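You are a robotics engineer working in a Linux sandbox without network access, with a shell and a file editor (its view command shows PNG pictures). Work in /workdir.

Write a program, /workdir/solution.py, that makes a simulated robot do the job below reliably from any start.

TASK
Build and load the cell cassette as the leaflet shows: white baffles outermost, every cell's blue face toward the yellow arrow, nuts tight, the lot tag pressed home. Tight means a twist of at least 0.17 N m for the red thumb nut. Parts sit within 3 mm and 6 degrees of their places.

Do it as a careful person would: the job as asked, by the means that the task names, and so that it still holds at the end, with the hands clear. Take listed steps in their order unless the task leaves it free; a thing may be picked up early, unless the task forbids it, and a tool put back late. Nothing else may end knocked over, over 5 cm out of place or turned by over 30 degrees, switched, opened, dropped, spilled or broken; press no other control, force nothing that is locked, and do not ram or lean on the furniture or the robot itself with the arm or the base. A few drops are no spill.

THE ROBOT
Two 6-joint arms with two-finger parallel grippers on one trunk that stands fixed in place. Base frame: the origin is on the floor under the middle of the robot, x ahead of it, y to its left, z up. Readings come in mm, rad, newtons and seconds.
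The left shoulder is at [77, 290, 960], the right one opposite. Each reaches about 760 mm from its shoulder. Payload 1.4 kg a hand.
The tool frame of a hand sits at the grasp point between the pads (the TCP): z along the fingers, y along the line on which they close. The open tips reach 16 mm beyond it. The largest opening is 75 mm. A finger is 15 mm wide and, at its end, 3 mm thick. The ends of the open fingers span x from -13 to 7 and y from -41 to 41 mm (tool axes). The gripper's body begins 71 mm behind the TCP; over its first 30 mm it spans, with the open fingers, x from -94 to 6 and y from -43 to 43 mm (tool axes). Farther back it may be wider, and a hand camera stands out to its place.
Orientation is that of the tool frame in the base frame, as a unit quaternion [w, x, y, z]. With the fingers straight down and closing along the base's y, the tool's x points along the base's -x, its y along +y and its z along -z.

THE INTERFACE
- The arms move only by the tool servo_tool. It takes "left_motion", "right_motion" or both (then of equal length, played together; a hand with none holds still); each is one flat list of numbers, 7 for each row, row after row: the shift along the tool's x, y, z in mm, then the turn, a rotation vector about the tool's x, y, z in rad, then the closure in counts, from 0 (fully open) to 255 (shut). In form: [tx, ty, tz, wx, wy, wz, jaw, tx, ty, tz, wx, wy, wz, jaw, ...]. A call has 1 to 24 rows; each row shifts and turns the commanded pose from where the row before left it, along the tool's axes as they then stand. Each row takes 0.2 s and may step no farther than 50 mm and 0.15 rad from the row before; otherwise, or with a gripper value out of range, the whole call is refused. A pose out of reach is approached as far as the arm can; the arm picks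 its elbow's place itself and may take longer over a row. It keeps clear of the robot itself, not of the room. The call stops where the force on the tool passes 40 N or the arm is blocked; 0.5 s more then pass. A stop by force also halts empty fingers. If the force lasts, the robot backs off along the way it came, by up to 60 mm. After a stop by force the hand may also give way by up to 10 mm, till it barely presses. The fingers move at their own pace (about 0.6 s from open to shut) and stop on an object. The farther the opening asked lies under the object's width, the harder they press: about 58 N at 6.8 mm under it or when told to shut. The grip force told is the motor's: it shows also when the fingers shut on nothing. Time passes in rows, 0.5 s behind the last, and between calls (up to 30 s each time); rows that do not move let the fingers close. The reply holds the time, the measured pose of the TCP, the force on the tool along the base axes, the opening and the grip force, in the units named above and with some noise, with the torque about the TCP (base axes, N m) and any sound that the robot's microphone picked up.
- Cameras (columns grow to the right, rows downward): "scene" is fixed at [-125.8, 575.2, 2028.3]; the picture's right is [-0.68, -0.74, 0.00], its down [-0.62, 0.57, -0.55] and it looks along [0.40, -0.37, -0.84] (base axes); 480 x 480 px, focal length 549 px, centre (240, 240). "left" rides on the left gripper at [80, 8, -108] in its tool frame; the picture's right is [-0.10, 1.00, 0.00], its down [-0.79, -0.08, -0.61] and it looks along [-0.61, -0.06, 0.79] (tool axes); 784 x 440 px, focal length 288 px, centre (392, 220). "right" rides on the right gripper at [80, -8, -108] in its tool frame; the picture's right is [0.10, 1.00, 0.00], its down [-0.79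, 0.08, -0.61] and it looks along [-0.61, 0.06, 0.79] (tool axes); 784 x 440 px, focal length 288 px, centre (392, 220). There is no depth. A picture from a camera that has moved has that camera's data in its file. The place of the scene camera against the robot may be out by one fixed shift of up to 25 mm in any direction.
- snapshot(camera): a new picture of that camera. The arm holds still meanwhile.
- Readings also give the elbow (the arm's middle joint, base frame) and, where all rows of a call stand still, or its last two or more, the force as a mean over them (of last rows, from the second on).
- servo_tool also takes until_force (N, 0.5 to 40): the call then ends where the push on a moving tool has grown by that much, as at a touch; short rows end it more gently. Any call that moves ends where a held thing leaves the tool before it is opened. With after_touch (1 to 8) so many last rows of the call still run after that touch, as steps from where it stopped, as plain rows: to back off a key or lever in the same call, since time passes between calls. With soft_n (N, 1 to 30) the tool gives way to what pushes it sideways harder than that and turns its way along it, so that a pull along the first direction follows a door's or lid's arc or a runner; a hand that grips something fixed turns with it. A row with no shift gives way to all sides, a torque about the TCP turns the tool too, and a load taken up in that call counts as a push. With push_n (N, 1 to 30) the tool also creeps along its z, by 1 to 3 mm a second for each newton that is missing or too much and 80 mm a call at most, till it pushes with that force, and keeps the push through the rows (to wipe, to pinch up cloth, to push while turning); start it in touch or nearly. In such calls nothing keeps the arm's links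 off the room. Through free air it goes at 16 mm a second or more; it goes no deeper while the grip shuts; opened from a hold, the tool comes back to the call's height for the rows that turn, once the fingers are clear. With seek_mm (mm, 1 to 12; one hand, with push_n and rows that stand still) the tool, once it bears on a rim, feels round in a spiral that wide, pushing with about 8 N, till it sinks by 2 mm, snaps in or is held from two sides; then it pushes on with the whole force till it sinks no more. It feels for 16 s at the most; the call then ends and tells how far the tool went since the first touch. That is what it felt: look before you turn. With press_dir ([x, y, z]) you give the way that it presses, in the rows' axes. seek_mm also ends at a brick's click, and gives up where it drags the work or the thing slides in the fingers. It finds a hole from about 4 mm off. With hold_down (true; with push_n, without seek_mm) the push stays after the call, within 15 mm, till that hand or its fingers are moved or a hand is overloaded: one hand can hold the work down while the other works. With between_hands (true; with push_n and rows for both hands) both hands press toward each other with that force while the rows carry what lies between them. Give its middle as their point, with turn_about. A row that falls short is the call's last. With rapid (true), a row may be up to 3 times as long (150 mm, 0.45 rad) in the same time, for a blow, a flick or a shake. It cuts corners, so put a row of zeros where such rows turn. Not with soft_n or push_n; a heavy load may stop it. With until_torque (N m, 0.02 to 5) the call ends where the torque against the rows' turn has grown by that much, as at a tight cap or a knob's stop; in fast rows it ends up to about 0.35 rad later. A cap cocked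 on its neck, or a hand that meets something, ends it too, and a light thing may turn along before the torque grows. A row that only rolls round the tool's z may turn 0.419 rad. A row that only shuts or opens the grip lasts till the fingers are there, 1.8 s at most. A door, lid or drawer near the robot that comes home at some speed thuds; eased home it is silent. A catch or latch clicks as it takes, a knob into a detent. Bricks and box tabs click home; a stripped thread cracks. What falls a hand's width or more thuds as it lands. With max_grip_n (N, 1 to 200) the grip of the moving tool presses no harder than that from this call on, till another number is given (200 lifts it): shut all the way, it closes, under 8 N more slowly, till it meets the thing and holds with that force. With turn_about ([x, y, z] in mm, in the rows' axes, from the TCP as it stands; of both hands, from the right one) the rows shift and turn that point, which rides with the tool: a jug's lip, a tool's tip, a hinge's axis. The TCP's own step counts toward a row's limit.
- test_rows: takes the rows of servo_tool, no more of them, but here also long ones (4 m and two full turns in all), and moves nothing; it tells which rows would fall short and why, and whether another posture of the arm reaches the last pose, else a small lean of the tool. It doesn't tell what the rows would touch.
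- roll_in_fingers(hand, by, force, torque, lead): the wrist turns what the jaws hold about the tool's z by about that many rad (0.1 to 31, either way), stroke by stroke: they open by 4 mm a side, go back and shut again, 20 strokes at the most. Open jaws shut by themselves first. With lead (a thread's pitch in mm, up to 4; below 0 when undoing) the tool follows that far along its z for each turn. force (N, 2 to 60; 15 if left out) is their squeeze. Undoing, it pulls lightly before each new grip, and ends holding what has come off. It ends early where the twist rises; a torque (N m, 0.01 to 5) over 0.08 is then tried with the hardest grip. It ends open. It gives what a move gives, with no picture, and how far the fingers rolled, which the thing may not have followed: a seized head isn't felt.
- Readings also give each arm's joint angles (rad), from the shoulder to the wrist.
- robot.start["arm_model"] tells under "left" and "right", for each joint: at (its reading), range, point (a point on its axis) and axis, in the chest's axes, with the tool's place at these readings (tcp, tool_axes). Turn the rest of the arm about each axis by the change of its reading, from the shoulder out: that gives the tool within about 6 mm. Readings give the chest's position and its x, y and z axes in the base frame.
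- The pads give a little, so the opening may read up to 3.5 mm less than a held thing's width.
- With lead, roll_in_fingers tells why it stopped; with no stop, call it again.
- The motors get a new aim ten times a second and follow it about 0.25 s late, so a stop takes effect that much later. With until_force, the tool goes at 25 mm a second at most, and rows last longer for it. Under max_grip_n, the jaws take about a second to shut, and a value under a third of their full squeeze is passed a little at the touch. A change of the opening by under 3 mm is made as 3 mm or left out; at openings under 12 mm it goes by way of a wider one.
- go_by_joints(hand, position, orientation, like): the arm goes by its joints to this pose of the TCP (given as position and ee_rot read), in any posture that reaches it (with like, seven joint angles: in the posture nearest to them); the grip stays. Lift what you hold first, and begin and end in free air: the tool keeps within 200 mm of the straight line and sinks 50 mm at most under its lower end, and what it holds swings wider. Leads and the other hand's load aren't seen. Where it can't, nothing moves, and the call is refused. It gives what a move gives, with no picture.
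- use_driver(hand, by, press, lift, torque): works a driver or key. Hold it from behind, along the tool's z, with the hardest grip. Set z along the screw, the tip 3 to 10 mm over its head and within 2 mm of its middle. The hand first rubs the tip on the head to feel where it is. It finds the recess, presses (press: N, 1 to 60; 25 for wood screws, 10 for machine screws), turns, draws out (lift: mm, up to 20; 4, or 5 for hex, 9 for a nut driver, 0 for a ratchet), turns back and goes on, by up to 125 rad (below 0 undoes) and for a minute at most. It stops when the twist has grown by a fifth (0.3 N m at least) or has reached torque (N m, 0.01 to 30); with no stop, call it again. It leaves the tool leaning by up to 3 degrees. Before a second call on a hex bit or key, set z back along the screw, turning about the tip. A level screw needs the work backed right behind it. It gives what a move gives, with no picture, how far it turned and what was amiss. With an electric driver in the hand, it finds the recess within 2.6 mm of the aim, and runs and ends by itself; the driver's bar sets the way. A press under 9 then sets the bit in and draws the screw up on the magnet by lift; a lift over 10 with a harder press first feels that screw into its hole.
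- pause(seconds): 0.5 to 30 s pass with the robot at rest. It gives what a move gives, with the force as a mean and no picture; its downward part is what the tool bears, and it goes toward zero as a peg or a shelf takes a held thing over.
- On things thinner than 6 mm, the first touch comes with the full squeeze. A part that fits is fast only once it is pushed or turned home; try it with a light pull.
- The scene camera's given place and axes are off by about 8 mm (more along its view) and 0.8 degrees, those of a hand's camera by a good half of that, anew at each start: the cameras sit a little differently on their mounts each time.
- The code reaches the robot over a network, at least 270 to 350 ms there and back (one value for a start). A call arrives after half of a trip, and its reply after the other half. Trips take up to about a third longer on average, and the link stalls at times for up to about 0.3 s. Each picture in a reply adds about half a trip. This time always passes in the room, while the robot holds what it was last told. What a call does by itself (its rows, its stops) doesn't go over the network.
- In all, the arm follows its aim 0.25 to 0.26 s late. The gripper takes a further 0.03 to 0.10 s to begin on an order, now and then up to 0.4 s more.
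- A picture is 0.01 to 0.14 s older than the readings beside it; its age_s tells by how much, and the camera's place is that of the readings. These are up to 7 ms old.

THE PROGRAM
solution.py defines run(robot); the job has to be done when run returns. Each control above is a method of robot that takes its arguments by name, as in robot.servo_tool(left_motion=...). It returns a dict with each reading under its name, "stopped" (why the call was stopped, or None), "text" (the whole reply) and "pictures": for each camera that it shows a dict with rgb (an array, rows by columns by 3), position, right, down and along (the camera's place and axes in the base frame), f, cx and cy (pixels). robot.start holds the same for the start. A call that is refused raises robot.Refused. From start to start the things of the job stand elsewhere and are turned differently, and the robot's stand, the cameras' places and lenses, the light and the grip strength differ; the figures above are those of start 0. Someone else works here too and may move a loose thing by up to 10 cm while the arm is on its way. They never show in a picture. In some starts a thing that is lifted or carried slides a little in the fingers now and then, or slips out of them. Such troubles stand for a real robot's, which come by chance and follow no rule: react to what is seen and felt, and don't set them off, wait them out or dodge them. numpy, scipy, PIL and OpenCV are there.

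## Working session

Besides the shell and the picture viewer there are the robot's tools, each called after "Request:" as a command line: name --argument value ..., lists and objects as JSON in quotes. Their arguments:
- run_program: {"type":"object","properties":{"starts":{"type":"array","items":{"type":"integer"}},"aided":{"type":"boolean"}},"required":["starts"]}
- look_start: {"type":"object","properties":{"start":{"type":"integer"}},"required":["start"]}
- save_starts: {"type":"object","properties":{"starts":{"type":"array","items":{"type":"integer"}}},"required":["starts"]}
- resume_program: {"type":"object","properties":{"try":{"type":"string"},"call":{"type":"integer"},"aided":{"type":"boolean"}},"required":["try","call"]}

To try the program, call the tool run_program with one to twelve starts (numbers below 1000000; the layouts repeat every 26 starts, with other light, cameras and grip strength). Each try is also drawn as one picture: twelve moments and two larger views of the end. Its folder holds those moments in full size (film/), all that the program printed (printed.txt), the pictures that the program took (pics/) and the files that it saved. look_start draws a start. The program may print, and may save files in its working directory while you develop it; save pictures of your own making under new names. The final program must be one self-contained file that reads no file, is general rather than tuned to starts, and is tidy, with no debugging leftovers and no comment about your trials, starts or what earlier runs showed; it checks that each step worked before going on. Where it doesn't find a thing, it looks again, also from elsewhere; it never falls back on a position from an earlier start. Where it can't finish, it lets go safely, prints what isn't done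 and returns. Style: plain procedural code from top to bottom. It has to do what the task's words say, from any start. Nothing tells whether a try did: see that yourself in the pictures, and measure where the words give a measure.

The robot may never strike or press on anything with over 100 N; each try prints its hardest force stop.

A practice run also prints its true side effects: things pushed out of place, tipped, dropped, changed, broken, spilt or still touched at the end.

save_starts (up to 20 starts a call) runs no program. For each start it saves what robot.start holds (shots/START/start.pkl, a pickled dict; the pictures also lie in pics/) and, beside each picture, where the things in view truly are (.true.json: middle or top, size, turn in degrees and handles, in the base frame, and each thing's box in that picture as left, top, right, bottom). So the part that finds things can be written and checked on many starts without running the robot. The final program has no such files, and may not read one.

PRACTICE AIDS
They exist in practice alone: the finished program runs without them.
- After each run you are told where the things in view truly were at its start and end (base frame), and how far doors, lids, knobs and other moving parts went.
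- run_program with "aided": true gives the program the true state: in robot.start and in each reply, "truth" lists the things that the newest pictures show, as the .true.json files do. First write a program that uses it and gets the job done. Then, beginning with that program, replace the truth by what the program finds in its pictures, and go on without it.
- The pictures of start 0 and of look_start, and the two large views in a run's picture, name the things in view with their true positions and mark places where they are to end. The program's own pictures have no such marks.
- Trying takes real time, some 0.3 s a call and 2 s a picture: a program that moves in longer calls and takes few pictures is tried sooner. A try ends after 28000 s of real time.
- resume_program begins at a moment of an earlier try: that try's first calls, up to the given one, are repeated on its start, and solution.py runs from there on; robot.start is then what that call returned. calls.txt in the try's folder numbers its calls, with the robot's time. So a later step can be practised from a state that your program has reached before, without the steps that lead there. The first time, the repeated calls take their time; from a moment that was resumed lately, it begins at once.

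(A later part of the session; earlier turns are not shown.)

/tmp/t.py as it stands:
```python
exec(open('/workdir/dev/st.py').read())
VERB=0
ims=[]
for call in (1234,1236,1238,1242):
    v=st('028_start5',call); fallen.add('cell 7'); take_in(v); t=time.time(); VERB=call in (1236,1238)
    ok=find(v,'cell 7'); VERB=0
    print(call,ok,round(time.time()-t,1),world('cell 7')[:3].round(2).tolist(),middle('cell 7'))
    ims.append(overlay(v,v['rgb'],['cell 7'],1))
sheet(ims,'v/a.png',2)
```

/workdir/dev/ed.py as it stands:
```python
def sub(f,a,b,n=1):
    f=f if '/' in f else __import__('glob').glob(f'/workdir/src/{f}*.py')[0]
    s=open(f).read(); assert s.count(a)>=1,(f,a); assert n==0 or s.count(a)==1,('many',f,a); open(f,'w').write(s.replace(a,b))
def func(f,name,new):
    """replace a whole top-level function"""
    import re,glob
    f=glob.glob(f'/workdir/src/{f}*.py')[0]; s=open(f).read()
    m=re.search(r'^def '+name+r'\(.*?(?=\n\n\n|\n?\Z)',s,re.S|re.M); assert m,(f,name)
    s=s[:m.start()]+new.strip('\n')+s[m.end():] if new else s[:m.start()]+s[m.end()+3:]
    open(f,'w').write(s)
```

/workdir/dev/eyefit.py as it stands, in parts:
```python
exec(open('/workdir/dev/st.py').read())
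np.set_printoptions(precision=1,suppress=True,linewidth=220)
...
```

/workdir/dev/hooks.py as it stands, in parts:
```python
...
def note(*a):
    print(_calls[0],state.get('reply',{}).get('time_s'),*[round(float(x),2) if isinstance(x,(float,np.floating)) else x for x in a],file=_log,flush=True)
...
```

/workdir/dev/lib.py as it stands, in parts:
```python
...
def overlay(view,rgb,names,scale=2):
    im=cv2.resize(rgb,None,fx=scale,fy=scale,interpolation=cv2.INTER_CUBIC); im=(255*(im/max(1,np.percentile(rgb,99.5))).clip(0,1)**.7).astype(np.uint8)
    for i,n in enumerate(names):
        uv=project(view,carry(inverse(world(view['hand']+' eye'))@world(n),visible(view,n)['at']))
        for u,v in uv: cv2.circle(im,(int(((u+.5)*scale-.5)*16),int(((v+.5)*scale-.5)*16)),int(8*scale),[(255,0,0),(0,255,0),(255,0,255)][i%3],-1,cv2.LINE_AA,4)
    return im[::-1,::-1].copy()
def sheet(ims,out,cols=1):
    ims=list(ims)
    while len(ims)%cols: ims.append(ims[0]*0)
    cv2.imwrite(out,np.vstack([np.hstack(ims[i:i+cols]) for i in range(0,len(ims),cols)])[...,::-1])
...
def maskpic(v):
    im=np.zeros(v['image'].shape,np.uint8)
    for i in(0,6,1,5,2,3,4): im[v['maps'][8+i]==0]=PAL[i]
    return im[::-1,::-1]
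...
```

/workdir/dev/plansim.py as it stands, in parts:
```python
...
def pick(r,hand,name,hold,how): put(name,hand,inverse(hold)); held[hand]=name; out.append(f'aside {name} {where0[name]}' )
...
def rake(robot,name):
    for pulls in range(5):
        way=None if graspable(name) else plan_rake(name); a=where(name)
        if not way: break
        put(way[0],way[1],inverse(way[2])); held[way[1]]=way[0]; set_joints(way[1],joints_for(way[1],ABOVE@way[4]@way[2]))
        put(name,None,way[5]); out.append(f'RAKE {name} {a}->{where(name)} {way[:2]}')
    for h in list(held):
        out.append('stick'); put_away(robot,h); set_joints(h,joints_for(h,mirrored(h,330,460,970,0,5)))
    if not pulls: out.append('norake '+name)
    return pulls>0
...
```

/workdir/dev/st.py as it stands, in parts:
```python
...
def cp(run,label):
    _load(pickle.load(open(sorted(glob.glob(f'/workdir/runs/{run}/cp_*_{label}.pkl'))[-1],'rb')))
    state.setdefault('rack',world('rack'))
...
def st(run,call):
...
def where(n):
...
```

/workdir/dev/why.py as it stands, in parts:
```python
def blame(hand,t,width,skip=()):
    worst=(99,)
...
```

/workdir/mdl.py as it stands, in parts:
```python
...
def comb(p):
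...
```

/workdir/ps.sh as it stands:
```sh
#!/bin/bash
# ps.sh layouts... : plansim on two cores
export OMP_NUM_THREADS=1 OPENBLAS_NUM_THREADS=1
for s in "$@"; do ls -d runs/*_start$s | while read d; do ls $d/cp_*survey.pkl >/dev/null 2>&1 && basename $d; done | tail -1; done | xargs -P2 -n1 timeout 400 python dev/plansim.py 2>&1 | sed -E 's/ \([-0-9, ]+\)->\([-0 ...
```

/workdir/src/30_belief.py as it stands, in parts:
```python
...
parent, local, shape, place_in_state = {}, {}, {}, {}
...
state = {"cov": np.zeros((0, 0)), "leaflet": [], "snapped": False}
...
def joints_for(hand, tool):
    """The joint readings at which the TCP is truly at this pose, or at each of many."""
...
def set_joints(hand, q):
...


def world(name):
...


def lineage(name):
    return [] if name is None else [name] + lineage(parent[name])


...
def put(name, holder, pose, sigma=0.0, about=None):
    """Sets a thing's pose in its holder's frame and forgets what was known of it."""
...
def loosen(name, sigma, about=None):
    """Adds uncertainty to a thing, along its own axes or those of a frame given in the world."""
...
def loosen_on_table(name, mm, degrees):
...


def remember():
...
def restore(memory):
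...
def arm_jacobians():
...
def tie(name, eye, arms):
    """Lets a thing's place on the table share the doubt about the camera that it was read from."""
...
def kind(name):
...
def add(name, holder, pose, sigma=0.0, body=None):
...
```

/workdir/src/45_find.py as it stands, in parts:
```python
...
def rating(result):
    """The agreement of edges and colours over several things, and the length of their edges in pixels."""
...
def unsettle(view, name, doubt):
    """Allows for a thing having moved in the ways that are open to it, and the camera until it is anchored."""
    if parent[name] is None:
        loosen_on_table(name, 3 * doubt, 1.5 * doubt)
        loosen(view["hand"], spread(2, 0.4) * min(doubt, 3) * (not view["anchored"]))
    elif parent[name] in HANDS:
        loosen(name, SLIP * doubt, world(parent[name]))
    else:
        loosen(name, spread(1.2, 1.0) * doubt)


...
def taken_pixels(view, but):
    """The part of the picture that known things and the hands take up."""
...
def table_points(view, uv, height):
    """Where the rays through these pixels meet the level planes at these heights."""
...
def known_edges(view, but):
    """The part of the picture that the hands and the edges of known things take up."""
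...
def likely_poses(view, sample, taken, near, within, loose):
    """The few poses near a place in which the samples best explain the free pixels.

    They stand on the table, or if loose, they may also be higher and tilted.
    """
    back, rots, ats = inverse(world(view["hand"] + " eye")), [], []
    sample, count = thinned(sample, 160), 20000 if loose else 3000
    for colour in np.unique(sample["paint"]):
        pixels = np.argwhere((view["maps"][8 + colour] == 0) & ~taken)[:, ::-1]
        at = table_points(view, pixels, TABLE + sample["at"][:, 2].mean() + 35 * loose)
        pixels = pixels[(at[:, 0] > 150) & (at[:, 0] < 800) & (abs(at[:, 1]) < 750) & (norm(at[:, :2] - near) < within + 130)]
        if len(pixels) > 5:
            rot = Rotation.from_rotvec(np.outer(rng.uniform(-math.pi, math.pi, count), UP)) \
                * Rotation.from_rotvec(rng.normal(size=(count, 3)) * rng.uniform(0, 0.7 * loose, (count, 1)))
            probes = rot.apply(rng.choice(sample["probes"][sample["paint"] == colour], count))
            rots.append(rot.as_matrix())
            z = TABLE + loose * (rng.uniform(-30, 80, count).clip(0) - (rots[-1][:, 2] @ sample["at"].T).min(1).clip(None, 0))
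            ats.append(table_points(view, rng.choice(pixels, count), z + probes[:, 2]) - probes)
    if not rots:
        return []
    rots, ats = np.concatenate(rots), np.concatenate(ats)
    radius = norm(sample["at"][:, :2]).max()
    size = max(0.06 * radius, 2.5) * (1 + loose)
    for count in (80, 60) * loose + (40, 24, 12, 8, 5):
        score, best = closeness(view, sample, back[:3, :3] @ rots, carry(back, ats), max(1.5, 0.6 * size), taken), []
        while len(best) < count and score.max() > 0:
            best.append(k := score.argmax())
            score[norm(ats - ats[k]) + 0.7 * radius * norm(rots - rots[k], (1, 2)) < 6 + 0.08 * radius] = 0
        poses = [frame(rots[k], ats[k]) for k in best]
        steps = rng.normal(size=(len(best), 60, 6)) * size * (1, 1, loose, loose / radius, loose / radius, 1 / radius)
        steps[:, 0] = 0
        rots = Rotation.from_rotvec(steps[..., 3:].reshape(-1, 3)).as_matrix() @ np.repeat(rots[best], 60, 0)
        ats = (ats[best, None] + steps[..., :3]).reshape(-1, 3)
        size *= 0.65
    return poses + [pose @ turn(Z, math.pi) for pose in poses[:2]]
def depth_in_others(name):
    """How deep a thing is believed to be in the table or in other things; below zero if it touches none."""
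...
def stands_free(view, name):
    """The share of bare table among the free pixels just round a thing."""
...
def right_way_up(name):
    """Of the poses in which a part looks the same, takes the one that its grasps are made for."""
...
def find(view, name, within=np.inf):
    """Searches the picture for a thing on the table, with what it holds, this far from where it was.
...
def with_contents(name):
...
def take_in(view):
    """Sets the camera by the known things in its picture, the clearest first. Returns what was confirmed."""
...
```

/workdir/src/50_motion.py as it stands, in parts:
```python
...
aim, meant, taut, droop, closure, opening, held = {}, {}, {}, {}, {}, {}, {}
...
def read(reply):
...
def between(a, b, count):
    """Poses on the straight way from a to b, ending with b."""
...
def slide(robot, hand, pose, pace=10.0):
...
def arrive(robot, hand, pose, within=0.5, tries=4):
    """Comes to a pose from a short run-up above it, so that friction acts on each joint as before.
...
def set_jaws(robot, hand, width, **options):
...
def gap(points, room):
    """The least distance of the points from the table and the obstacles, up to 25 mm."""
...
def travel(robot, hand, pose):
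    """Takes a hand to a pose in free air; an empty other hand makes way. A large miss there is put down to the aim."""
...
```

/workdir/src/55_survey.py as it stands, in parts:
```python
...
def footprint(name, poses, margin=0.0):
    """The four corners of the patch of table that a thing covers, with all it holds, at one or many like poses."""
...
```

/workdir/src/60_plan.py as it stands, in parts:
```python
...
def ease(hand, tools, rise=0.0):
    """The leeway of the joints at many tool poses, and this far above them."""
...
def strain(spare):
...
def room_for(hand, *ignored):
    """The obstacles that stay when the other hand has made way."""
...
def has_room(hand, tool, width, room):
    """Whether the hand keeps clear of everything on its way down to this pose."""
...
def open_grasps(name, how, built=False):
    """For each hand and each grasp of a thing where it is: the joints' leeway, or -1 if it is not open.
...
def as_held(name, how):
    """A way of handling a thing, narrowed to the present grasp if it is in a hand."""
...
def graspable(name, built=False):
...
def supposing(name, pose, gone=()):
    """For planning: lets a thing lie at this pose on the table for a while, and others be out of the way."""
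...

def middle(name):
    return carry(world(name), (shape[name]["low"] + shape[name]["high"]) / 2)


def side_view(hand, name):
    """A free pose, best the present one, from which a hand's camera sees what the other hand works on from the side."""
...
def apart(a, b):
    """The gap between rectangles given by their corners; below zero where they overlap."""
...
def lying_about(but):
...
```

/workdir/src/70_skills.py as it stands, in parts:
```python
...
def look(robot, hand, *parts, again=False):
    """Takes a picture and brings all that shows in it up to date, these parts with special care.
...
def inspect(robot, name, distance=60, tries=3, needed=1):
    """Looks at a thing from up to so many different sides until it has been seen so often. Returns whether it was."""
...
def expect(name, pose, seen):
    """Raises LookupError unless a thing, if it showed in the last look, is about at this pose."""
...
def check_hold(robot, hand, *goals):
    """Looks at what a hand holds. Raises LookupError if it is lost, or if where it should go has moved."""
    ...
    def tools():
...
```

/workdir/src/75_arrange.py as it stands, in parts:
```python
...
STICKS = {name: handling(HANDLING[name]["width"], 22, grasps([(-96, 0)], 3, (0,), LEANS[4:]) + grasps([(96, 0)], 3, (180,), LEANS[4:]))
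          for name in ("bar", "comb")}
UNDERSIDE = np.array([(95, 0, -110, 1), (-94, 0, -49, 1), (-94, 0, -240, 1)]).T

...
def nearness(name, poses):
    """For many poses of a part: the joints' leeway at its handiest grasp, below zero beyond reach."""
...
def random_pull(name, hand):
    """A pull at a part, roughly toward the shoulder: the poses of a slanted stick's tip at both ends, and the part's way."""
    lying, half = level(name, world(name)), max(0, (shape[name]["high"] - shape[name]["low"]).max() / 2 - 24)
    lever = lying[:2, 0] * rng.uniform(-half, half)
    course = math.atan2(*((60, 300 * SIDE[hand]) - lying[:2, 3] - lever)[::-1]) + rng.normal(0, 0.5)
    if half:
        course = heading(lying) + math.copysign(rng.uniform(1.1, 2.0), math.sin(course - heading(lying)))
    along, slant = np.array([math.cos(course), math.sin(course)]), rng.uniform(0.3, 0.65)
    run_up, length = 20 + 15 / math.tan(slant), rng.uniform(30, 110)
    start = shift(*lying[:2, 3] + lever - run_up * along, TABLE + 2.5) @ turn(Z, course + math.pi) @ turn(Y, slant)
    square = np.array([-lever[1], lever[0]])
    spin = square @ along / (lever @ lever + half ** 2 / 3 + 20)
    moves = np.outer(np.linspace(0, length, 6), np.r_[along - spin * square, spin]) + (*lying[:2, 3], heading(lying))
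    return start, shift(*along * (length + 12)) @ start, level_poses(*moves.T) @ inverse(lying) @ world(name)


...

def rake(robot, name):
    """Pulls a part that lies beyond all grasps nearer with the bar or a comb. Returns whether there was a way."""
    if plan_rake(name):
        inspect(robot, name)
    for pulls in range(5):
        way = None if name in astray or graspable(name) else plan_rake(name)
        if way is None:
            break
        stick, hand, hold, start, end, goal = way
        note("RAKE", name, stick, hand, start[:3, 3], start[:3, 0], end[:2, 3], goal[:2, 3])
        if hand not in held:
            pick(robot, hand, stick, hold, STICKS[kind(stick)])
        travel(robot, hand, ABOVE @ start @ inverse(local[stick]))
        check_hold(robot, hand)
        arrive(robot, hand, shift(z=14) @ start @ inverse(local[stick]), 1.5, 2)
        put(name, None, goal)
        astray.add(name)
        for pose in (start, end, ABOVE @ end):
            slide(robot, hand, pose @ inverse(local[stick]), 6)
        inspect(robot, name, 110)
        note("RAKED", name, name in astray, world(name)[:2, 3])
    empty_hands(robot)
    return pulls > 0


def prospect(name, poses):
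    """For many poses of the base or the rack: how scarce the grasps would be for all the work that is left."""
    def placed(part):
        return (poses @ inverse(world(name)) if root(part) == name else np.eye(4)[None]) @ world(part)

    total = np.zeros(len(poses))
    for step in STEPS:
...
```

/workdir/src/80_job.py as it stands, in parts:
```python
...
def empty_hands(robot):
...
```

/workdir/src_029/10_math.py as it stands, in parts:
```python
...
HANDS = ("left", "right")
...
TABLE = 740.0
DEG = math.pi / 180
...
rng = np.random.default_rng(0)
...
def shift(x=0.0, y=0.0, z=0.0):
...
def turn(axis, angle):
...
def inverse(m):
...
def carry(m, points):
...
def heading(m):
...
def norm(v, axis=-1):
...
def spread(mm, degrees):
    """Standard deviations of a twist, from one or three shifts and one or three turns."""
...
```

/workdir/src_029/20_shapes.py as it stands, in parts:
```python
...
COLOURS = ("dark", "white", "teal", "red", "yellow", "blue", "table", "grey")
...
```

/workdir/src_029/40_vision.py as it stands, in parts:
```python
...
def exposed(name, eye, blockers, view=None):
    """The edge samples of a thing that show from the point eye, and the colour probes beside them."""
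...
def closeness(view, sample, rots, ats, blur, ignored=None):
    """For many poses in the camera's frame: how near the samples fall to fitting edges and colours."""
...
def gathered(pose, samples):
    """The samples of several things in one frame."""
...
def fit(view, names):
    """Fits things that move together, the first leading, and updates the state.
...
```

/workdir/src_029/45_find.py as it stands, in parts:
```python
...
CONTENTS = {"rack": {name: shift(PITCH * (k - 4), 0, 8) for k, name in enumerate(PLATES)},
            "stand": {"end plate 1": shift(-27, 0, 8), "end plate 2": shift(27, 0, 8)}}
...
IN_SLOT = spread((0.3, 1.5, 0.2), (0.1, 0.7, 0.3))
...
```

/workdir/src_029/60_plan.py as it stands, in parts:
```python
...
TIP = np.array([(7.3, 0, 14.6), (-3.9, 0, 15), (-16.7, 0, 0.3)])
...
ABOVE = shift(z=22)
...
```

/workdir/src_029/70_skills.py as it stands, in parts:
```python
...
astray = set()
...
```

```bash
cd /workdir && export OMP_NUM_THREADS=1 OPENBLAS_NUM_THREADS=1 && cat > /tmp/t2.py <<'E'
exec(open('/workdir/dev/st.py').read())
v=st('028_start5',1234); fallen.add('cell 7'); take_in(v); find(v,'cell 7'); T=inverse(world('rack'))@world('cell 7'); name='cell 7'
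ims=[]
for call in (1236,1238):
    v=st('028_start5',call); fallen.add('cell 7'); take_in(v)
    put(name,None,world('rack')@T,spread(3,3)); print('true fit',rating(fit(v,[name])),middle(name),depth_in_others(name)); tr=world(name); ims.append(overlay(v,v['rgb'],[name],1))
    local[name]=shift(z=-5000); taken=known_edges(v,name)
    ims.append(np.where(taken[...,None],maskpic(v)[::-1,::-1]//2,maskpic(v)[::-1,::-1])[::-1,::-1])
    rest=RESTS['cell'][1]; local[name]=rest
    sample = gathered(np.eye(4), {name: exposed(name, (0, 0, 1e6), [name])}); print(len(sample['at']),np.unique(sample['paint'],return_counts=True))
    back=inverse(world(v['hand']+' eye'))
    def sc(p): return closeness(v,sample,(back@p)[None,:3,:3],(back@p)[None,:3,3],1.5,taken)
    print('true',sc(tr@inverse(rest)))
    for p in likely_poses(v,sample,taken,np.array([406,-196]),np.inf,True)[:5]: print(p[:3,3],p[:3,2],sc(p))
sheet(ims,'v/a.png',2)
E
python /tmp/t2.py
```

```text
true fit (np.float64(0.7107074321605075), np.float64(379.0016717337491)) [ 480.49 -220.53  763.27] 4.134416836856872
128 (array([5]), array([128]))
true [0.52]
[ 503.19 -259.12  786.42] [ 0.51 -0.69  0.52] [0.63]
[ 487.66 -250.99  807.43] [ 0.5  -0.69  0.52] [0.63]
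[ 504.65 -264.68  784.14] [ 0.43 -0.6   0.67] [0.63]
[ 494.63 -258.36  802.2 ] [ 0.52 -0.53  0.67] [0.61]
[ 505.61 -261.29  783.56] [ 0.57 -0.64  0.52] [0.62]
true fit (np.float64(0.9590831391956185), np.float64(390.2154939942486)) [ 480.83 -220.07  764.74] 2.661024462842647
128 (array([5]), array([128]))
true [0.73]
[ 483.45 -220.45  758.84] [-0.02  0.4   0.92] [0.78]
[ 489.65 -222.02  751.98] [-0.07  0.45  0.89] [0.77]
[ 504.73 -225.6   730.05] [0.   0.23 0.97] [0.78]
[ 496.7  -222.11  739.  ] [0.   0.29 0.96] [0.77]
[ 496.96 -221.27  737.48] [0.04 0.23 0.97] [0.78]
```

View /workdir/v/a.png

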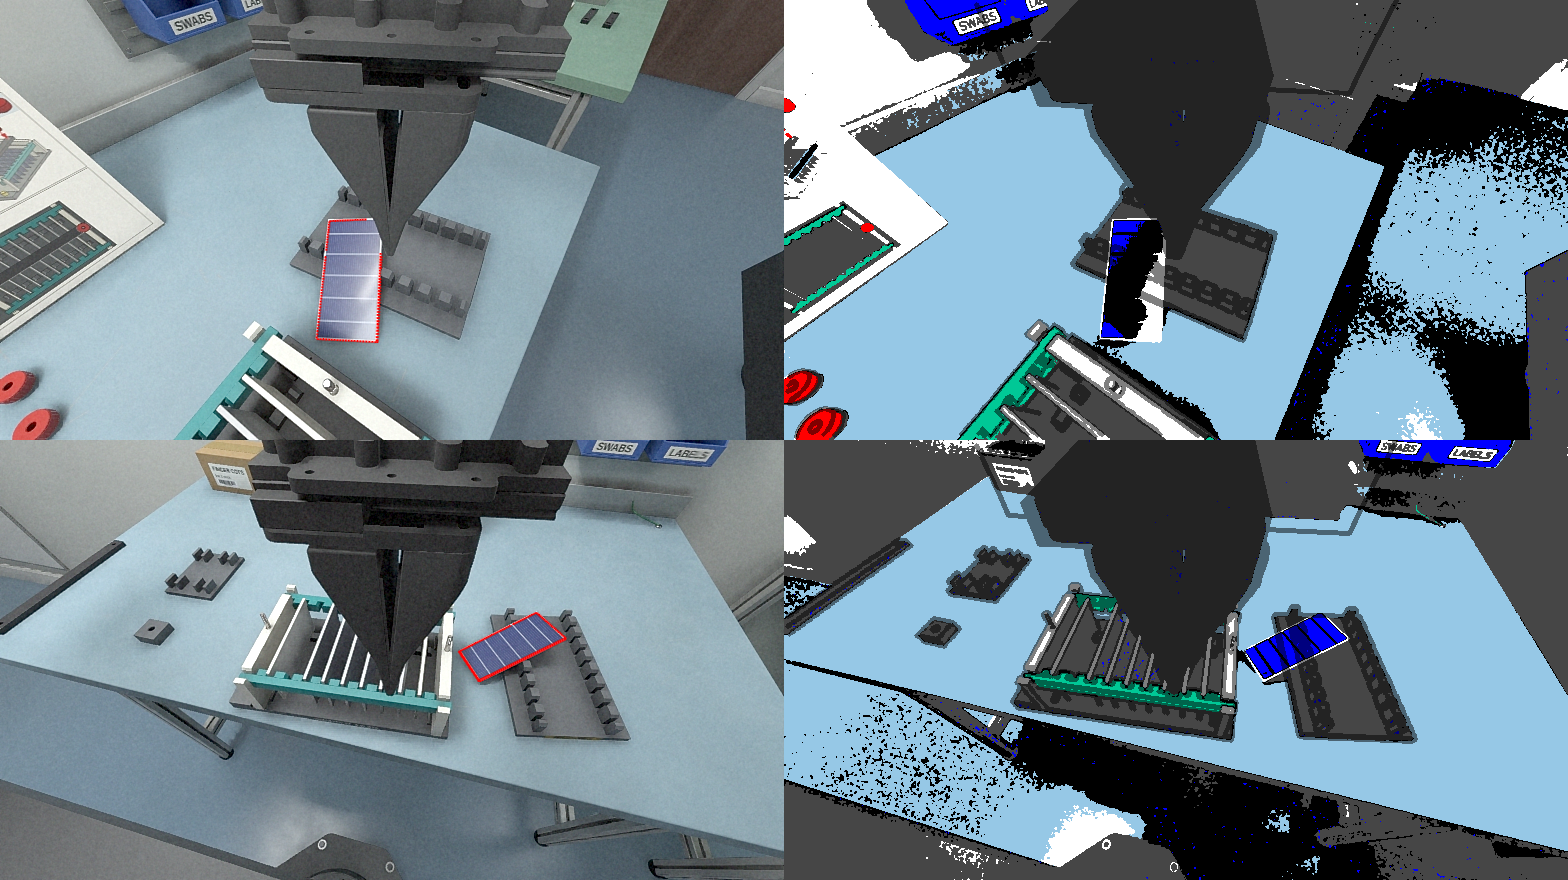

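```bash
cd /workdir && export OMP_NUM_THREADS=1 OPENBLAS_NUM_THREADS=1 && cat > /tmp/e.py <<'E'
exec(open('/workdir/dev/ed.py').read())
sub('45','''        loosen_on_table(name, 3 * doubt, 1.5 * doubt)
''','''        loosen_on_table(name, 3 * doubt, 1.5 * doubt)
        loosen(name, spread(2, 2) * doubt * (name in fallen))
''')
sub('45','''        pixels = pixels[(at[:, 0] > 150) & (at[:, 0] < 800) & (abs(at[:, 1]) < 750) & (norm(at[:, :2] - near) < within + 130)]
''','''        usable = (at[:, 0] > 150) & (at[:, 0] < 800) & (abs(at[:, 1]) < 750) & (norm(at[:, :2] - near) < within + 130)
        for to_leaflet, *_ in state["leaflet"] * loose:
            usable &= carry(to_leaflet, table_points(view, pixels, TABLE))[:, 0] < -5
        pixels = pixels[usable]
''')
sub('45','''        score, best = closeness(view, sample, back[:3, :3] @ rots, carry(back, ats), max(1.5, 0.6 * size), taken), []
''','''        score, best = closeness(view, sample, back[:3, :3] @ rots, carry(back, ats), max(1.5, 0.6 * size), taken), []
        score -= 0.005 * (TABLE - ats[:, 2] - (rots[:, 2] @ sample["at"].T).min(1)).clip(0)
''')
func('45','find','''
def try_pose(view, name, pose, loose, arms):
    """Fits a thing from a guess at its pose; a loose one is moved along the line of sight until it rests on something."""
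    eye = view["hand"] + " eye"
    for _ in range(1 + 2 * loose):
        put(name, None, pose, spread(4, 5) * loose)
        tie(name, eye, arms)
        loosen_on_table(name, 4, 250 / norm(shape[name]["high"] - shape[name]["low"]) * 2)
        quality, length = rating(fit(view, with_contents(name)))
        sight, depth = world(eye)[:3, 3] - middle(name), depth_in_others(name) * (name in fallen)
        if abs(depth) < 3 or quality < 0.7:
            break
        pose = shift(*sight / norm(sight) * np.clip(depth, -20, 20)) @ world(name)
    return quality * (-norm(sight) / 30 < depth < norm(sight) / 50), length * norm(sight) / view["f"]


def find(view, name, within=np.inf):
    """Searches the picture for a thing on the table, with what it holds, this far from where it was.

    A part that has fallen may lie on any side, and also on top of other things.
    """
    known, memory, holder = name in shape, remember(), parent.get(name)
    if not known:
        add(name, None, np.eye(4))
        for part, pose in CONTENTS.get(name, {}).items():
            add(part, name, pose, IN_SLOT)
    names, before, facing = with_contents(name), world(name)[:2, 3], world(name)[:3, 0] * known
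    rests = RESTS[kind(name)] if name in fallen or name == "tag" else [np.eye(4)]
    parent[name] = None
    fresh, best, arms = remember(), (0.0, None), arm_jacobians()
    for loose in (False, True)[:1 + (name in fallen)]:
        restore(fresh)
        local[name] = shift(z=-5000)
        taken = known_edges(view, name) if loose else taken_pixels(view, names)
        for rest in rests:
            restore(fresh)
            local[name] = rest
            sample = gathered(np.eye(4), {n: exposed(n, (0, 0, 1e6), names) for n in names})
            sample["paint"][sample["paint"] == COLOURS.index("grey")] = COLOURS.index("white")
            for pose in likely_poses(view, sample, taken, before, within, loose):
                if norm(before - pose[:2, 3]) > within:
                    continue
                restore(fresh)
                quality, length = try_pose(view, name, pose @ rest, loose, arms)
                share, free = length / norm(sample["along"]).sum(), 0.7 if loose else stands_free(view, name)
                note("find", name, loose, middle(name), quality, share, free)
                score = quality + 0.3 * free + 0.2 * min(share, 1) + 0.01 * world(name)[:3, 0] @ facing
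                if quality > 0.8 and share > 0.45 and free > 0.65 and score > best[0]:
                    best = score, remember()
    if best[1]:
        restore(best[1])
        right_way_up(name)
    elif known:
        parent[name] = holder
        restore(memory)
    else:
        restore(fresh)
        for n in names:
            del shape[n]
    return bool(best[1])
''')
sub('60','''def middle(name):
    return carry(world(name), (shape[name]["low"] + shape[name]["high"]) / 2)


''','')
sub('30','''def lineage(name):''','''def middle(name):
    return carry(world(name), (shape[name]["low"] + shape[name]["high"]) / 2)


def lineage(name):''')
E
python /tmp/e.py; sed -i 's/VERB=call in (1236,1238)/VERB=1/' /tmp/t.py; python /tmp/t.py | awk '!/find/ || $(NF-2)>0.78'
```

```text
find cell 7 True [ 480.68 -219.55  764.44] 0.88 1.28 0.7
find cell 7 True [ 481.75 -220.67  764.23] 0.92 1.27 0.7
find cell 7 True [ 481.39 -220.51  764.59] 0.88 1.27 0.7
find cell 7 True [ 480.17 -219.85  765.88] 0.92 1.28 0.7
find cell 7 True [ 480.84 -219.53  764.05] 0.88 1.28 0.7
find cell 7 True [ 480.44 -219.65  765.14] 0.92 1.27 0.7
find cell 7 True [ 480.67 -219.46  764.3 ] 0.88 1.28 0.7
find cell 7 True [674.13  82.52 783.09] 0.81 1.4 0.7
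find cell 7 True [673.9   56.39 782.98] 0.89 1.18 0.7
find cell 7 True [674.72  76.05 781.6 ] 0.85 1.31 0.7
find cell 7 True [678.96  57.4  781.07] 0.85 1.18 0.7
1234 True 8.9 [[-0.02, 0.53, -0.85, 507.23], [-0.37, -0.79, -0.49, -204.14], [-0.93, 0.31, 0.21, 759.15]] [ 480.17 -219.85  765.88]
find cell 7 True [ 499.98 -260.05  795.54] 0.95 0.4 0.7
find cell 7 True [685.61 -71.07 784.  ] 0.87 1.17 0.7
find cell 7 True [693.73 -66.29 787.11] 0.84 1.86 0.7
find cell 7 True [685.85 -68.25 783.64] 0.96 1.11 0.7
find cell 7 True [685.58 -65.42 783.73] 0.82 1.05 0.7
find cell 7 True [683.61 -79.34 785.92] 0.87 1.24 0.7
find cell 7 True [696.58 -60.56 784.76] 0.87 1.25 0.7
find cell 7 True [683.93 -72.1  785.36] 0.79 1.16 0.7
1236 True 7.9 [[0.62, 0.66, -0.42, 699.38], [0.03, 0.52, 0.85, -95.59], [0.78, -0.55, 0.3, 773.96]] [685.85 -68.25 783.64]
find cell 7 False [ 490.16 -220.93  741.5 ] 0.85 0.71 0.84
find cell 7 False [ 490.61 -222.03  741.5 ] 0.85 0.71 0.77
find cell 7 False [ 492.43 -219.18  741.5 ] 0.84 0.72 0.88
find cell 7 False [ 492.91 -218.38  741.5 ] 0.86 0.72 0.87
find cell 7 False [ 490.56 -220.24  741.5 ] 0.87 0.72 0.85
find cell 7 False [ 490.25 -221.87  741.5 ] 0.84 0.7 0.86
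find cell 7 True [ 478.55 -220.3   766.97] 0.92 1.61 0.7
find cell 7 True [ 475.58 -219.54  770.36] 0.9 1.6 0.7
find cell 7 True [ 485.39 -218.15  754.85] 0.87 1.4 0.7
find cell 7 True [ 480.15 -219.98  765.81] 0.95 1.6 0.7
find cell 7 True [ 482.87 -221.39  761.14] 0.94 1.57 0.7
find cell 7 True [ 480.1  -219.94  765.76] 0.96 1.6 0.7
find cell 7 True [ 478.06 -219.39  768.23] 0.93 1.59 0.7
1238 True 8.4 [[-0.0, 0.52, -0.85, 507.43], [-0.39, -0.79, -0.48, -204.68], [-0.92, 0.34, 0.21, 759.12]] [ 480.1  -219.94  765.76]
find cell 7 True [ 424.13 -228.96  795.98] 0.86 0.37 0.7
find cell 7 True [ 427.43 -234.67  798.14] 0.92 0.38 0.7
find cell 7 True [ 424.85 -235.92  801.22] 0.79 0.24 0.7
find cell 7 True [ 422.54 -231.89  800.51] 0.82 0.25 0.7
1242 False 6.1 [[1.0, 0.0, 0.0, 406.46], [0.0, 1.0, 0.0, -196.81], [0.0, 0.0, 1.0, 740.0]] [ 406.46 -196.81  772.  ]
```

```bash
cd /workdir && export OMP_NUM_THREADS=1 OPENBLAS_NUM_THREADS=1 && cat > /tmp/e.py <<'E'
exec(open('/workdir/dev/ed.py').read())
func('45','try_pose','''
def try_pose(view, name, pose, loose, arms):
    """Fits a thing from a guess at its pose. Returns the quality and the length of its edges that show, in mm.

    A fallen part must show a broad side and rest on something; to that end it is moved along the line of sight.
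    """
    eye, extent = view["hand"] + " eye", np.sort(shape[name]["high"] - shape[name]["low"])
    for _ in range(1 + 2 * loose):
        put(name, None, pose, spread(4, 5) * loose)
        tie(name, eye, arms)
        loosen_on_table(name, 4, 500 / norm(extent))
        quality, length = rating(fit(view, with_contents(name)))
        sight, depth = world(eye)[:3, 3] - middle(name), depth_in_others(name) * (name in fallen)
        if abs(depth) < 3 or quality < 0.7:
            break
        pose = shift(*sight / norm(sight) * np.clip(depth, -20, 20)) @ world(name)
    scale = norm(sight) / view["f"]
    if name in fallen:
        area = taken_pixels(view, set(shape) - {name}).sum() * scale ** 2
        quality *= area > 0.4 * extent[1] * extent[2] and -norm(sight) / 30 < depth < norm(sight) / 50
    return quality, length * scale
''')
E
python /tmp/e.py;  python /tmp/t.py | awk '!/find/ || $(NF-2)>0.78 && $(NF-1)>0.45' | grep -v '\[ 4[78]'; cat dev/replay_survey.py
```

```text
1236 False 9.4 [[1.0, 0.0, 0.0, 406.46], [0.0, 1.0, 0.0, -196.81], [0.0, 0.0, 1.0, 740.0]] [ 406.46 -196.81  772.  ]
find cell 7 False [ 490.16 -220.93  741.5 ] 0.85 0.71 0.84
find cell 7 False [ 490.61 -222.03  741.5 ] 0.85 0.71 0.77
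find cell 7 False [ 492.43 -219.18  741.5 ] 0.84 0.72 0.88
find cell 7 False [ 492.91 -218.38  741.5 ] 0.86 0.72 0.87
find cell 7 False [ 490.56 -220.24  741.5 ] 0.87 0.72 0.85
find cell 7 False [ 490.25 -221.87  741.5 ] 0.84 0.7 0.86
1242 False 8.3 [[1.0, 0.0, 0.0, 406.46], [0.0, 1.0, 0.0, -196.81], [0.0, 0.0, 1.0, 740.0]] [ 406.46 -196.81  772.  ]
exec(open('/workdir/dev/st.py').read())
VERB=int(sys.argv[1])
for run in sys.argv[2:]:
    k=int(run.split('start')[1]); s0=start(k); reset(s0); shots=[]
    for f in sorted(glob.glob(f'runs/{run}/st_*.gz'))[2:10]:
        d=pickle.load(gzip.open(f)); h,w=d['args']; pic=dict(d['pic']); pic['rgb']=rgb_of(run,pic); shots.append((h,pic,w))
        find_missing(make_view(h,pic,w))
    VERB=1; print(review(shots)); VERB=int(sys.argv[1])
    T={t['name']:t for f in glob.glob(f'shots/{k%26}/pics/*.true.json') for t in (lambda j:j if isinstance(j,list) else j['things'])(json.load(open(f)))}
    print(k,{n:where(n) for n in THINGS if n in shape},'base err',(carry(world('base'),(-13,0,0))[:2]-T['cassette base']['centre'][:2]).round(),[(arm_error[h][:9]/DEG).round(1) for h in HANDS])
```

```bash
cd /workdir && cp -r src src_029b && (timeout 570 ./ps.sh 8 11 13 21 22 24)
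```

```text
028_start8 OK 47 s: bar, nut 1, base >(419, 34, 78) [0] | tag, RAKE comb 1 >(596, 107, -120) ('comb 2', 'left') | stick->(549, 259, -170)
029_start11 OK 64 s: tag, RAKE nut 1 >(695, -266, -90) ('comb 1', 'right') | stick->(439, -508, 0) | comb 2, bar, base >(458, -3, -131) [2] | rack >(464, -385, -24) [5] | base >(402, -30, -92) [6] | rack >(509, -362, -11) [14]
028_start13 OK 52 s: tag, RAKE comb 1 >(608, 167, -62) ('bar', 'left') | stick->(426, 588, -164) | rack >(468, -187, -9) [5] | nut 1, nut 2, base >(358, 77, -92) [6] | rack >(516, -200, 0) [14]
028_start22 OK 40 s: nut 2, comb 2, rack >(493, -215, -3) [5] | rack >(537, -189, 8) [14]
029_start24 OK 27 s: tag, comb 2,
028_start21 FAIL no way to mount baffle 1 105 s: tag, nut 1, comb 2, nut 1, bar, base >(393, -14, -91) [5]
```

```bash
cd /workdir && grep -n -A14 'RAKE ' runs/028_start8/log.txt | grep -v ' find ' | sed -E 's/ +/ /g' | cut -c1-170 | head -50; grep 'RAKE' runs/028_start11/log.txt runs/028_start8/log.txt | sed -E 's/ +/ /g' | cut -c1-170
```

```text
590:184 429.7 RAKE comb 1 bar left [598.63 109.73 789.76] [ 0.84 -0.4 -0.37] [522.99 145.48] [595.2 127.65]
591-187 438.5 fit bar 0 0.96 549.35
592-187 438.5 fit comb 2 0 0.93 898.2
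593-187 438.5 fit comb 1 0 0.94 615.5
594-187 438.5 fit stand 0 0.86 848.25
595-187 438.5 fit block 0 0.97 432.21
596-187 438.5 fit base 0 0.98 389.5
597-187 438.5 fit nut 2 0 0.86 25.55
598-189 443.5 arrive left [ 3.49 -0.48 0.45 -2.23 1.06 -1.75]
599-190 445.9 arrive left [ 1.93 0.12 -0.64 -0.91 -3.32 2.15]
600-191 445.9 fit comb 2 0 0.91 900.43
601-191 445.9 fit bar 0 0.95 452.69
602-191 445.9 fit comb 1 0 0.96 637.25
603-191 445.9 fit block 0 0.97 507.86
604-191 445.9 fit stand 0 0.89 707.4
--
641:205 477.9 RAKE comb 1 bar left [574.73 36.94 788.89] [ 0.82 -0.44 -0.36] [504.88 73.89] [630.78 123.43]
642-207 483.4 fit base 0 0.88 4628.23
643-207 483.4 fit comb 1 0 0.9 875.76
644-207 483.4 fit rack 0 0.91 3079.5
645-207 483.4 fit comb 2 0 0.89 632.99
646-207 483.4 fit nut 2 0 0.96 99.35
647-207 483.4 fit bar 0 0.97 331.81
648-207 483.4 TRUE bar [ 27.1 -150.6 75. ] err [0.4 0.5 0.2] tilt 21
649-208 487.1 arrive left [ 0.26 -1.04 1.12 -0.82 5.14 -5.52]
650-209 489.5 arrive left [ 1.4 -2.05 1.17 2.26 4.65 2.38]
651-214 501.6 fit base 0 0.9 4111.11
652-214 501.6 fit comb 1 0 0.19 1348.24
653-214 501.6 fit comb 1 1 0.21 1293.94
654-214 501.6 fit comb 1 4 0.92 988.22
655-214 501.6 fit rack 0 0.94 2387.19
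--
669:214 501.6 RAKE comb 1 bar left [584.72 108.19 791.25] [ 0.84 -0.38 -0.38] [513.84 139.84] [589.63 125.87]
670-216 507.5 fit base 0 0.91 3993.12
671-216 507.5 fit comb 2 0 0.95 937.12
672-216 507.5 fit comb 1 0 0.91 616.08
673-216 507.5 fit rack 0 0.91 2211.5
674-216 507.5 fit stand 0 0.94 534.72
675-216 507.5 fit nut 2 0 0.89 103.64
676-216 507.5 fit bar 0 0.98 333.04
677-216 507.5 TRUE bar [ 103. -150.7 77. ] err [ 0.4 0.3 -0.3] tilt 22
678-217 511.1 arrive left [ 1.35 0.54 1.67 -1.86 4.35 0.31]
679-218 513.5 arrive left [-0.82 -0.79 0.95 -4.66 -0.94 2.75]
680-223 525.0 fit base 0 0.92 4458.07
681-223 525.0 fit comb 1 0 0.04 1323.54
682-223 525.0 fit comb 1 1 0.19 1161.86
683-223 525.0 fit comb 1 4 0.94 824.76
--
696:223 525.0 RAKE comb 1 bar left [595.49 189.39 795.43] [ 0.87 -0.26 -0.41] [538.82 206.24] [626.45 108.38]
697-225 531.2 fit base 0 0.94 3073.15
runs/028_start11/log.txt:118 280.1 RAKE nut 1 comb 1 right [ 698.37 -267.72 780.79] [ 0.95 -0.1 -0.31] [ 632.18 -260.65] [ 695.56 -267.42]
runs/028_start11/log.txt:140 339.8 RAKED nut 1 True [ 695.56 -267.42]
runs/028_start8/log.txt:184 429.7 RAKE comb 1 bar left [598.63 109.73 789.76] [ 0.84 -0.4 -0.37] [522.99 145.48] [595.2 127.65]
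runs/028_start8/log.txt:205 477.9 RAKED comb 1 False [644.73 100.17]
runs/028_start8/log.txt:205 477.9 RAKE comb 1 bar left [574.73 36.94 788.89] [ 0.82 -0.44 -0.36] [504.88 73.89] [630.78 123.43]
runs/028_start8/log.txt:214 501.6 RAKED comb 1 False [644.37 100.05]
runs/028_start8/log.txt:214 501.6 RAKE comb 1 bar left [584.72 108.19 791.25] [ 0.84 -0.38 -0.38] [513.84 139.84] [589.63 125.87]
runs/028_start8/log.txt:223 525.0 RAKED comb 1 False [643.5 100.03]
runs/028_start8/log.txt:223 525.0 RAKE comb 1 bar left [595.49 189.39 795.43] [ 0.87 -0.26 -0.41] [538.82 206.24] [626.45 108.38]
runs/028_start8/log.txt:232 548.2 RAKED comb 1 False [642.13 98.66]
runs/028_start8/log.txt:232 548.2 RAKE comb 1 bar left [582.73 107.05 793.08] [ 0.82 -0.42 -0.4 ] [532.12 132.74] [606.83 118.11]
runs/028_start8/log.txt:241 570.7 RAKED comb 1 False [641.72 99.94]
runs/028_start8/log.txt:256 608.0 RAKE comb 1 bar left [595.67 157.39 783.07] [ 0.89 -0.33 -0.32] [512.69 188.71] [593.38 121.71]
runs/028_start8/log.txt:276 655.5 RAKED comb 1 False [641.58 100.74]
runs/028_start8/log.txt:276 655.5 RAKE comb 1 bar left [602.74 183.09 781.53] [ 0.84 -0.46 -0.3 ] [525.34 225.27] [609.53 131.28]
runs/028_start8/log.txt:285 679.2 RAKED comb 1 False [641.47 99.25]
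runs/028_start8/log.txt:285 679.2 RAKE comb 1 bar left [597.27 167.13 782.88] [ 0.88 -0.35 -0.32] [495.92 207.35] [589.2 128.45]
runs/028_start8/log.txt:295 705.8 RAKED comb 1 False [641.51 100.52]
runs/028_start8/log.txt:295 705.8 RAKE comb 1 bar left [595.5 148.18 781.68] [ 0.87 -0.39 -0.31] [538.91 173.94] [603.43 120.01]
runs/028_start8/log.txt:303 726.8 RAKED comb 1 False [641.29 101.29]
runs/028_start8/log.txt:303 726.8 RAKE comb 1 bar left [591.6 116.54 781.38] [ 0.83 -0.47 -0.3 ] [520.02 157.44] [582.89 135.77]
runs/028_start8/log.txt:312 751.0 RAKED comb 1 False [635.89 103.05]
runs/028_start8/log.txt:326 786.8 RAKE comb 1 bar left [589.87 162.69 783.25] [ 0.89 -0.33 -0.32] [477.03 204.5 ] [570.25 132.98]
runs/028_start8/log.txt:346 834.6 RAKED comb 1 False [635.73 101.42]
runs/028_start8/log.txt:346 834.6 RAKE comb 1 bar left [594.97 199.49 783.99] [ 0.92 -0.22 -0.32] [499.62 221.83] [610.34 110.71]
runs/028_start8/log.txt:355 860.1 RAKED comb 1 False [635.24 101.79]
runs/028_start8/log.txt:355 860.1 RAKE comb 1 bar left [587.67 144.19 781.71] [ 0.89 -0.34 -0.31] [511.9 173.56] [579.63 125.25]
runs/028_start8/log.txt:364 885.1 RAKED comb 1 False [635.12 103.99]
runs/028_start8/log.txt:364 885.1 RAKE comb 1 bar left [593.86 199.62 783.35] [ 0.94 -0.15 -0.32] [503.47 214.56] [611.2 107.65]
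runs/028_start8/log.txt:373 911.0 RAKED comb 1 False [635.07 103.45]
runs/028_start8/log.txt:373 911.0 RAKE comb 1 bar left [584.35 143.55 783.33] [ 0.93 -0.16 -0.32] [497.35 158.64] [576.52 113.65]
runs/028_start8/log.txt:382 937.5 RAKED comb 1 False [634.78 104.15]
runs/028_start8/log.txt:397 974.6 RAKE comb 1 bar left [593.48 189.58 781.92] [ 0.94 -0.18 -0.31] [530.99 201.33] [616.75 107.32]
runs/028_start8/log.txt:417 1021.8 RAKED comb 1 False [634.49 104.97]
runs/028_start8/log.txt:417 1021.8 RAKE comb 1 bar left [593.94 197.51 781.78] [ 0.92 -0.24 -0.31] [535.82 212.72] [618.87 112.04]
runs/028_start8/log.txt:426 1045.2 RAKED comb 1 False [634.37 103.9 ]
runs/028_start8/log.txt:426 1045.2 RAKE comb 1 bar left [597.2 207.65 782.37] [ 0.86 -0.4 -0.31] [510.09 248.51] [611.12 130.78]
runs/028_start8/log.txt:435 1070.2 RAKED comb 1 False [634.34 103.69]
runs/028_start8/log.txt:435 1070.2 RAKE comb 1 bar left [597. 219.69 783.62] [ 0.89 -0.32 -0.32] [522.16 246.35] [619.41 118.12]
runs/028_start8/log.txt:444 1095.3 RAKED comb 1 False [627.67 106.18]
runs/028_start8/log.txt:444 1095.3 RAKE comb 1 bar left [575.19 167.65 785.54] [ 0.94 -0.1 -0.34] [526.66 172.77] [608.64 108.23]
```

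```bash
cd /workdir && export OMP_NUM_THREADS=1 OPENBLAS_NUM_THREADS=1 && cat > /tmp/e.py <<'E'
exec(open('/workdir/dev/ed.py').read())
sub('75','rng.uniform(0.3, 0.65)','rng.uniform(0.76, 1.1)')
sub('75','run_up, length = 20 + 15 / math.tan(slant), rng.uniform(30, 110)','run_up, length = 16 + 15 / math.tan(slant), rng.uniform(30, 110)')
sub('75','UNDERSIDE =','FINGERTIPS = turn(Y, math.pi / 2) @ shift(-7.3, 0, -14.6)\nUNDERSIDE =')
func('75','plan_rake','''
def rakes(hand, name):
    """What a hand can pull a part with: a stick or, as None, its shut fingers; the grasp; the tool's pose from the tip."""
    if not held:
        yield None, None, FINGERTIPS
    for stick in held.values() or [other for other in lying_about(name) if kind(other) in STICKS and other not in fallen]:
        how = as_held(stick, STICKS[kind(stick)])
        for hold in how["grasps"][open_grasps(stick, how)[hand] > 0]:
            yield stick, hold, shift(-shape[stick]["high"][0]) @ turn(Z, math.pi * (hold[0, 3] > 0)) @ hold


def plan_rake(name):
    """The pull that brings a part best into reach, or None.

    Returns the stick, the hand, the grasp, the tool's poses at both ends of the pull and the part's new pose.
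    """
    options, found = [], []
    for hand in HANDS:
        starts, ends, ways = map(np.array, zip(*(random_pull(name, hand) for _ in range(800))))
        gain = nearness(name, np.r_[world(name)[None], ways[:, -1]]).clip(None, 0.4)
        for stick, hold, tool in rakes(hand, name):
            spare = np.minimum(ease(hand, starts @ tool, 25), ease(hand, ends @ tool, 25))
            cost = strain(spare) / 12 + gain[0] - gain[1:] + 0.4 * bool(stick)
            options += [(cost[k], stick, hand, hold, starts[k] @ tool, ends[k] @ tool, ways[k])
                        for k in np.flatnonzero((spare > 0.02) & (gain[1:] > min(gain[0] + 0.03, 0.39)))]
    for _, stick, hand, hold, start, end, way in sorted(options, key=lambda option: option[0])[:1500]:
        gaps = apart(footprint(name, way)[:, None],
                     np.array([footprint(other, world(other)) for other in lying_about(name) if other != stick]))
        room, points = room_for(hand, name, stick), carry(inverse(hold), shape[stick]["skin"]) if stick else TIP
        if (gaps >= np.minimum(gaps[0], 14)).all() and all(
                gap(carry(shift(z=4) @ pose, points), room) > 6 and has_room(hand, pose, 25, room)
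                for pose in [start] + between(start, end, 4)):
            found.append((stick, hand, hold, start, end, way[-1]))
            with supposing(name, way[-1], [stick] * bool(stick)):
                if graspable(name):
                    return found[-1]
            if len(found) > 20:
                break
    return found[0] if found else None
''')
func('75','rake','''
def rake(robot, name):
    """Pulls a part that lies beyond all grasps nearer with the fingers, the bar or a comb. Returns whether there was a way."""
    if plan_rake(name):
        inspect(robot, name)
    for pulls in range(5):
        way = None if name in astray or graspable(name) else plan_rake(name)
        if way is None:
            break
        stick, hand, hold, *tools, goal = way
        note("RAKE", name, stick, hand, tools[0][:3, 3], tools[0][:3, 2], tools[1][:2, 3], goal[:2, 3])
        if not stick:
            set_jaws(robot, hand, 6)
        elif hand not in held:
            pick(robot, hand, stick, hold, STICKS[kind(stick)])
        travel(robot, hand, ABOVE @ tools[0])
        if stick:
            check_hold(robot, hand)
        else:
            expect(name, world(name), look(robot, hand, name))
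        start, end = tools @ (inverse(local[stick] @ hold) if stick else np.eye(4))
        arrive(robot, hand, shift(z=14) @ start, 1.5, 2)
        put(name, None, goal)
        astray.add(name)
        for pose in (start, end, ABOVE @ end):
            slide(robot, hand, pose, 6)
        inspect(robot, name, 110)
        note("RAKED", name, name in astray, world(name)[:2, 3])
    empty_hands(robot)
    return pulls > 0
''')
sub('/workdir/dev/plansim.py',"        put(way[0],way[1],inverse(way[2])); held[way[1]]=way[0]; set_joints(way[1],joints_for(way[1],ABOVE@way[4]@way[2]))\n",
"        if way[0]: put(way[0],way[1],inverse(way[2])); held[way[1]]=way[0]; set_joints(way[1],joints_for(way[1],ABOVE@way[4]))\n")
E
python /tmp/e.py; timeout 570 ./ps.sh 8 11 13 0
```

```text
028_start8 OK 46 s: bar, nut 1, base >(419, 34, 78) [0] | tag, RAKE comb 1 >(629, 103, -56) (None, 'left')
029_start0 OK 30 s: tag, rack >(478, -242, -5) [5] | rack >(520, -235, 1) [14]
```

```bash
cd /workdir && export OMP_NUM_THREADS=1 OPENBLAS_NUM_THREADS=1 && cat > /tmp/t3.py <<'E'
exec(open('/workdir/dev/st.py').read()); exec(open('/workdir/dev/why.py').read())
for run,name in (('029_start11','nut 1'),('028_start13','comb 1')):
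    cp(run,'survey'); print(where(name),nearness(name,world(name)[None]),[(inverse(o[0])[:2,3].round(),round(heading(inverse(o[0]))/DEG),o[1][0,1,1].round()) for o in state['leaflet']])
    t=time.time(); print(plan_rake(name) and 1,time.time()-t)
    for hand in HANDS:
        starts, ends, ways = map(np.array, zip(*(random_pull(name, hand) for _ in range(800))))
        seen=set()
        for stick,hold,tool in rakes(hand,name):
            e=ease(hand,starts@tool,25); k=e.argmax()
            if stick not in seen or e[k]>0: print(hand,stick,None if hold is None else round(math.acos(-hold[2,2])/DEG),e.max().round(2),(e>0.02).sum(),starts[k][:3,3].round(),round(math.asin(-starts[k][2,0])/DEG),blame(hand,starts[k]@tool,25,[name,stick]))
            seen.add(stick)
E
python /tmp/t3.py
```

```text
(751, -269, -90) [-0.47] [(array([ 722., -180.]), -4, np.float64(403.0))]
None 1.1135525703430176
left None None -2.98 0 [ 773. -291.  742.] 44 (-7.0, 'body', 'leaflet')
left comb 1 10 -5.11 0 [ 734. -287.  742.] 61 (-1.8, 'finger b', 'leaflet')
left comb 2 10 -5.11 0 [ 734. -287.  742.] 61 (-1.8, 'finger b', 'leaflet')
left bar 10 -5.12 0 [ 734. -287.  742.] 61 (-1.8, 'finger b', 'leaflet')
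right None None -1.08 0 [ 782. -267.  742.] 44 (0.6, 'finger a', 'table')
right comb 1 30 -2.27 0 [ 771. -245.  742.] 44 (18.0, 'body', 'baffle 1')
right comb 2 38 -2.03 0 [ 782. -271.  742.] 44 (18.0, 'body', 'baffle 1')
right bar 10 -2.57 0 [ 759. -240.  742.] 45 (-7.0, 'body', 'leaflet')
(628, 163, -93) [-0.97] [(array([ 709., -221.]), 3, np.float64(444.0))]
None 1.2179460525512695
left None None 0.66 501 [665. 258. 742.] 44 (-6.0, 'camera', 'base')
left bar 20 -1.02 0 [605. 253. 742.] 47 (-7.0, 'camera', 'leaflet')
right None None -0.98 0 [654.  75. 742.] 44 (-4.6, 'camera', 'base')
```

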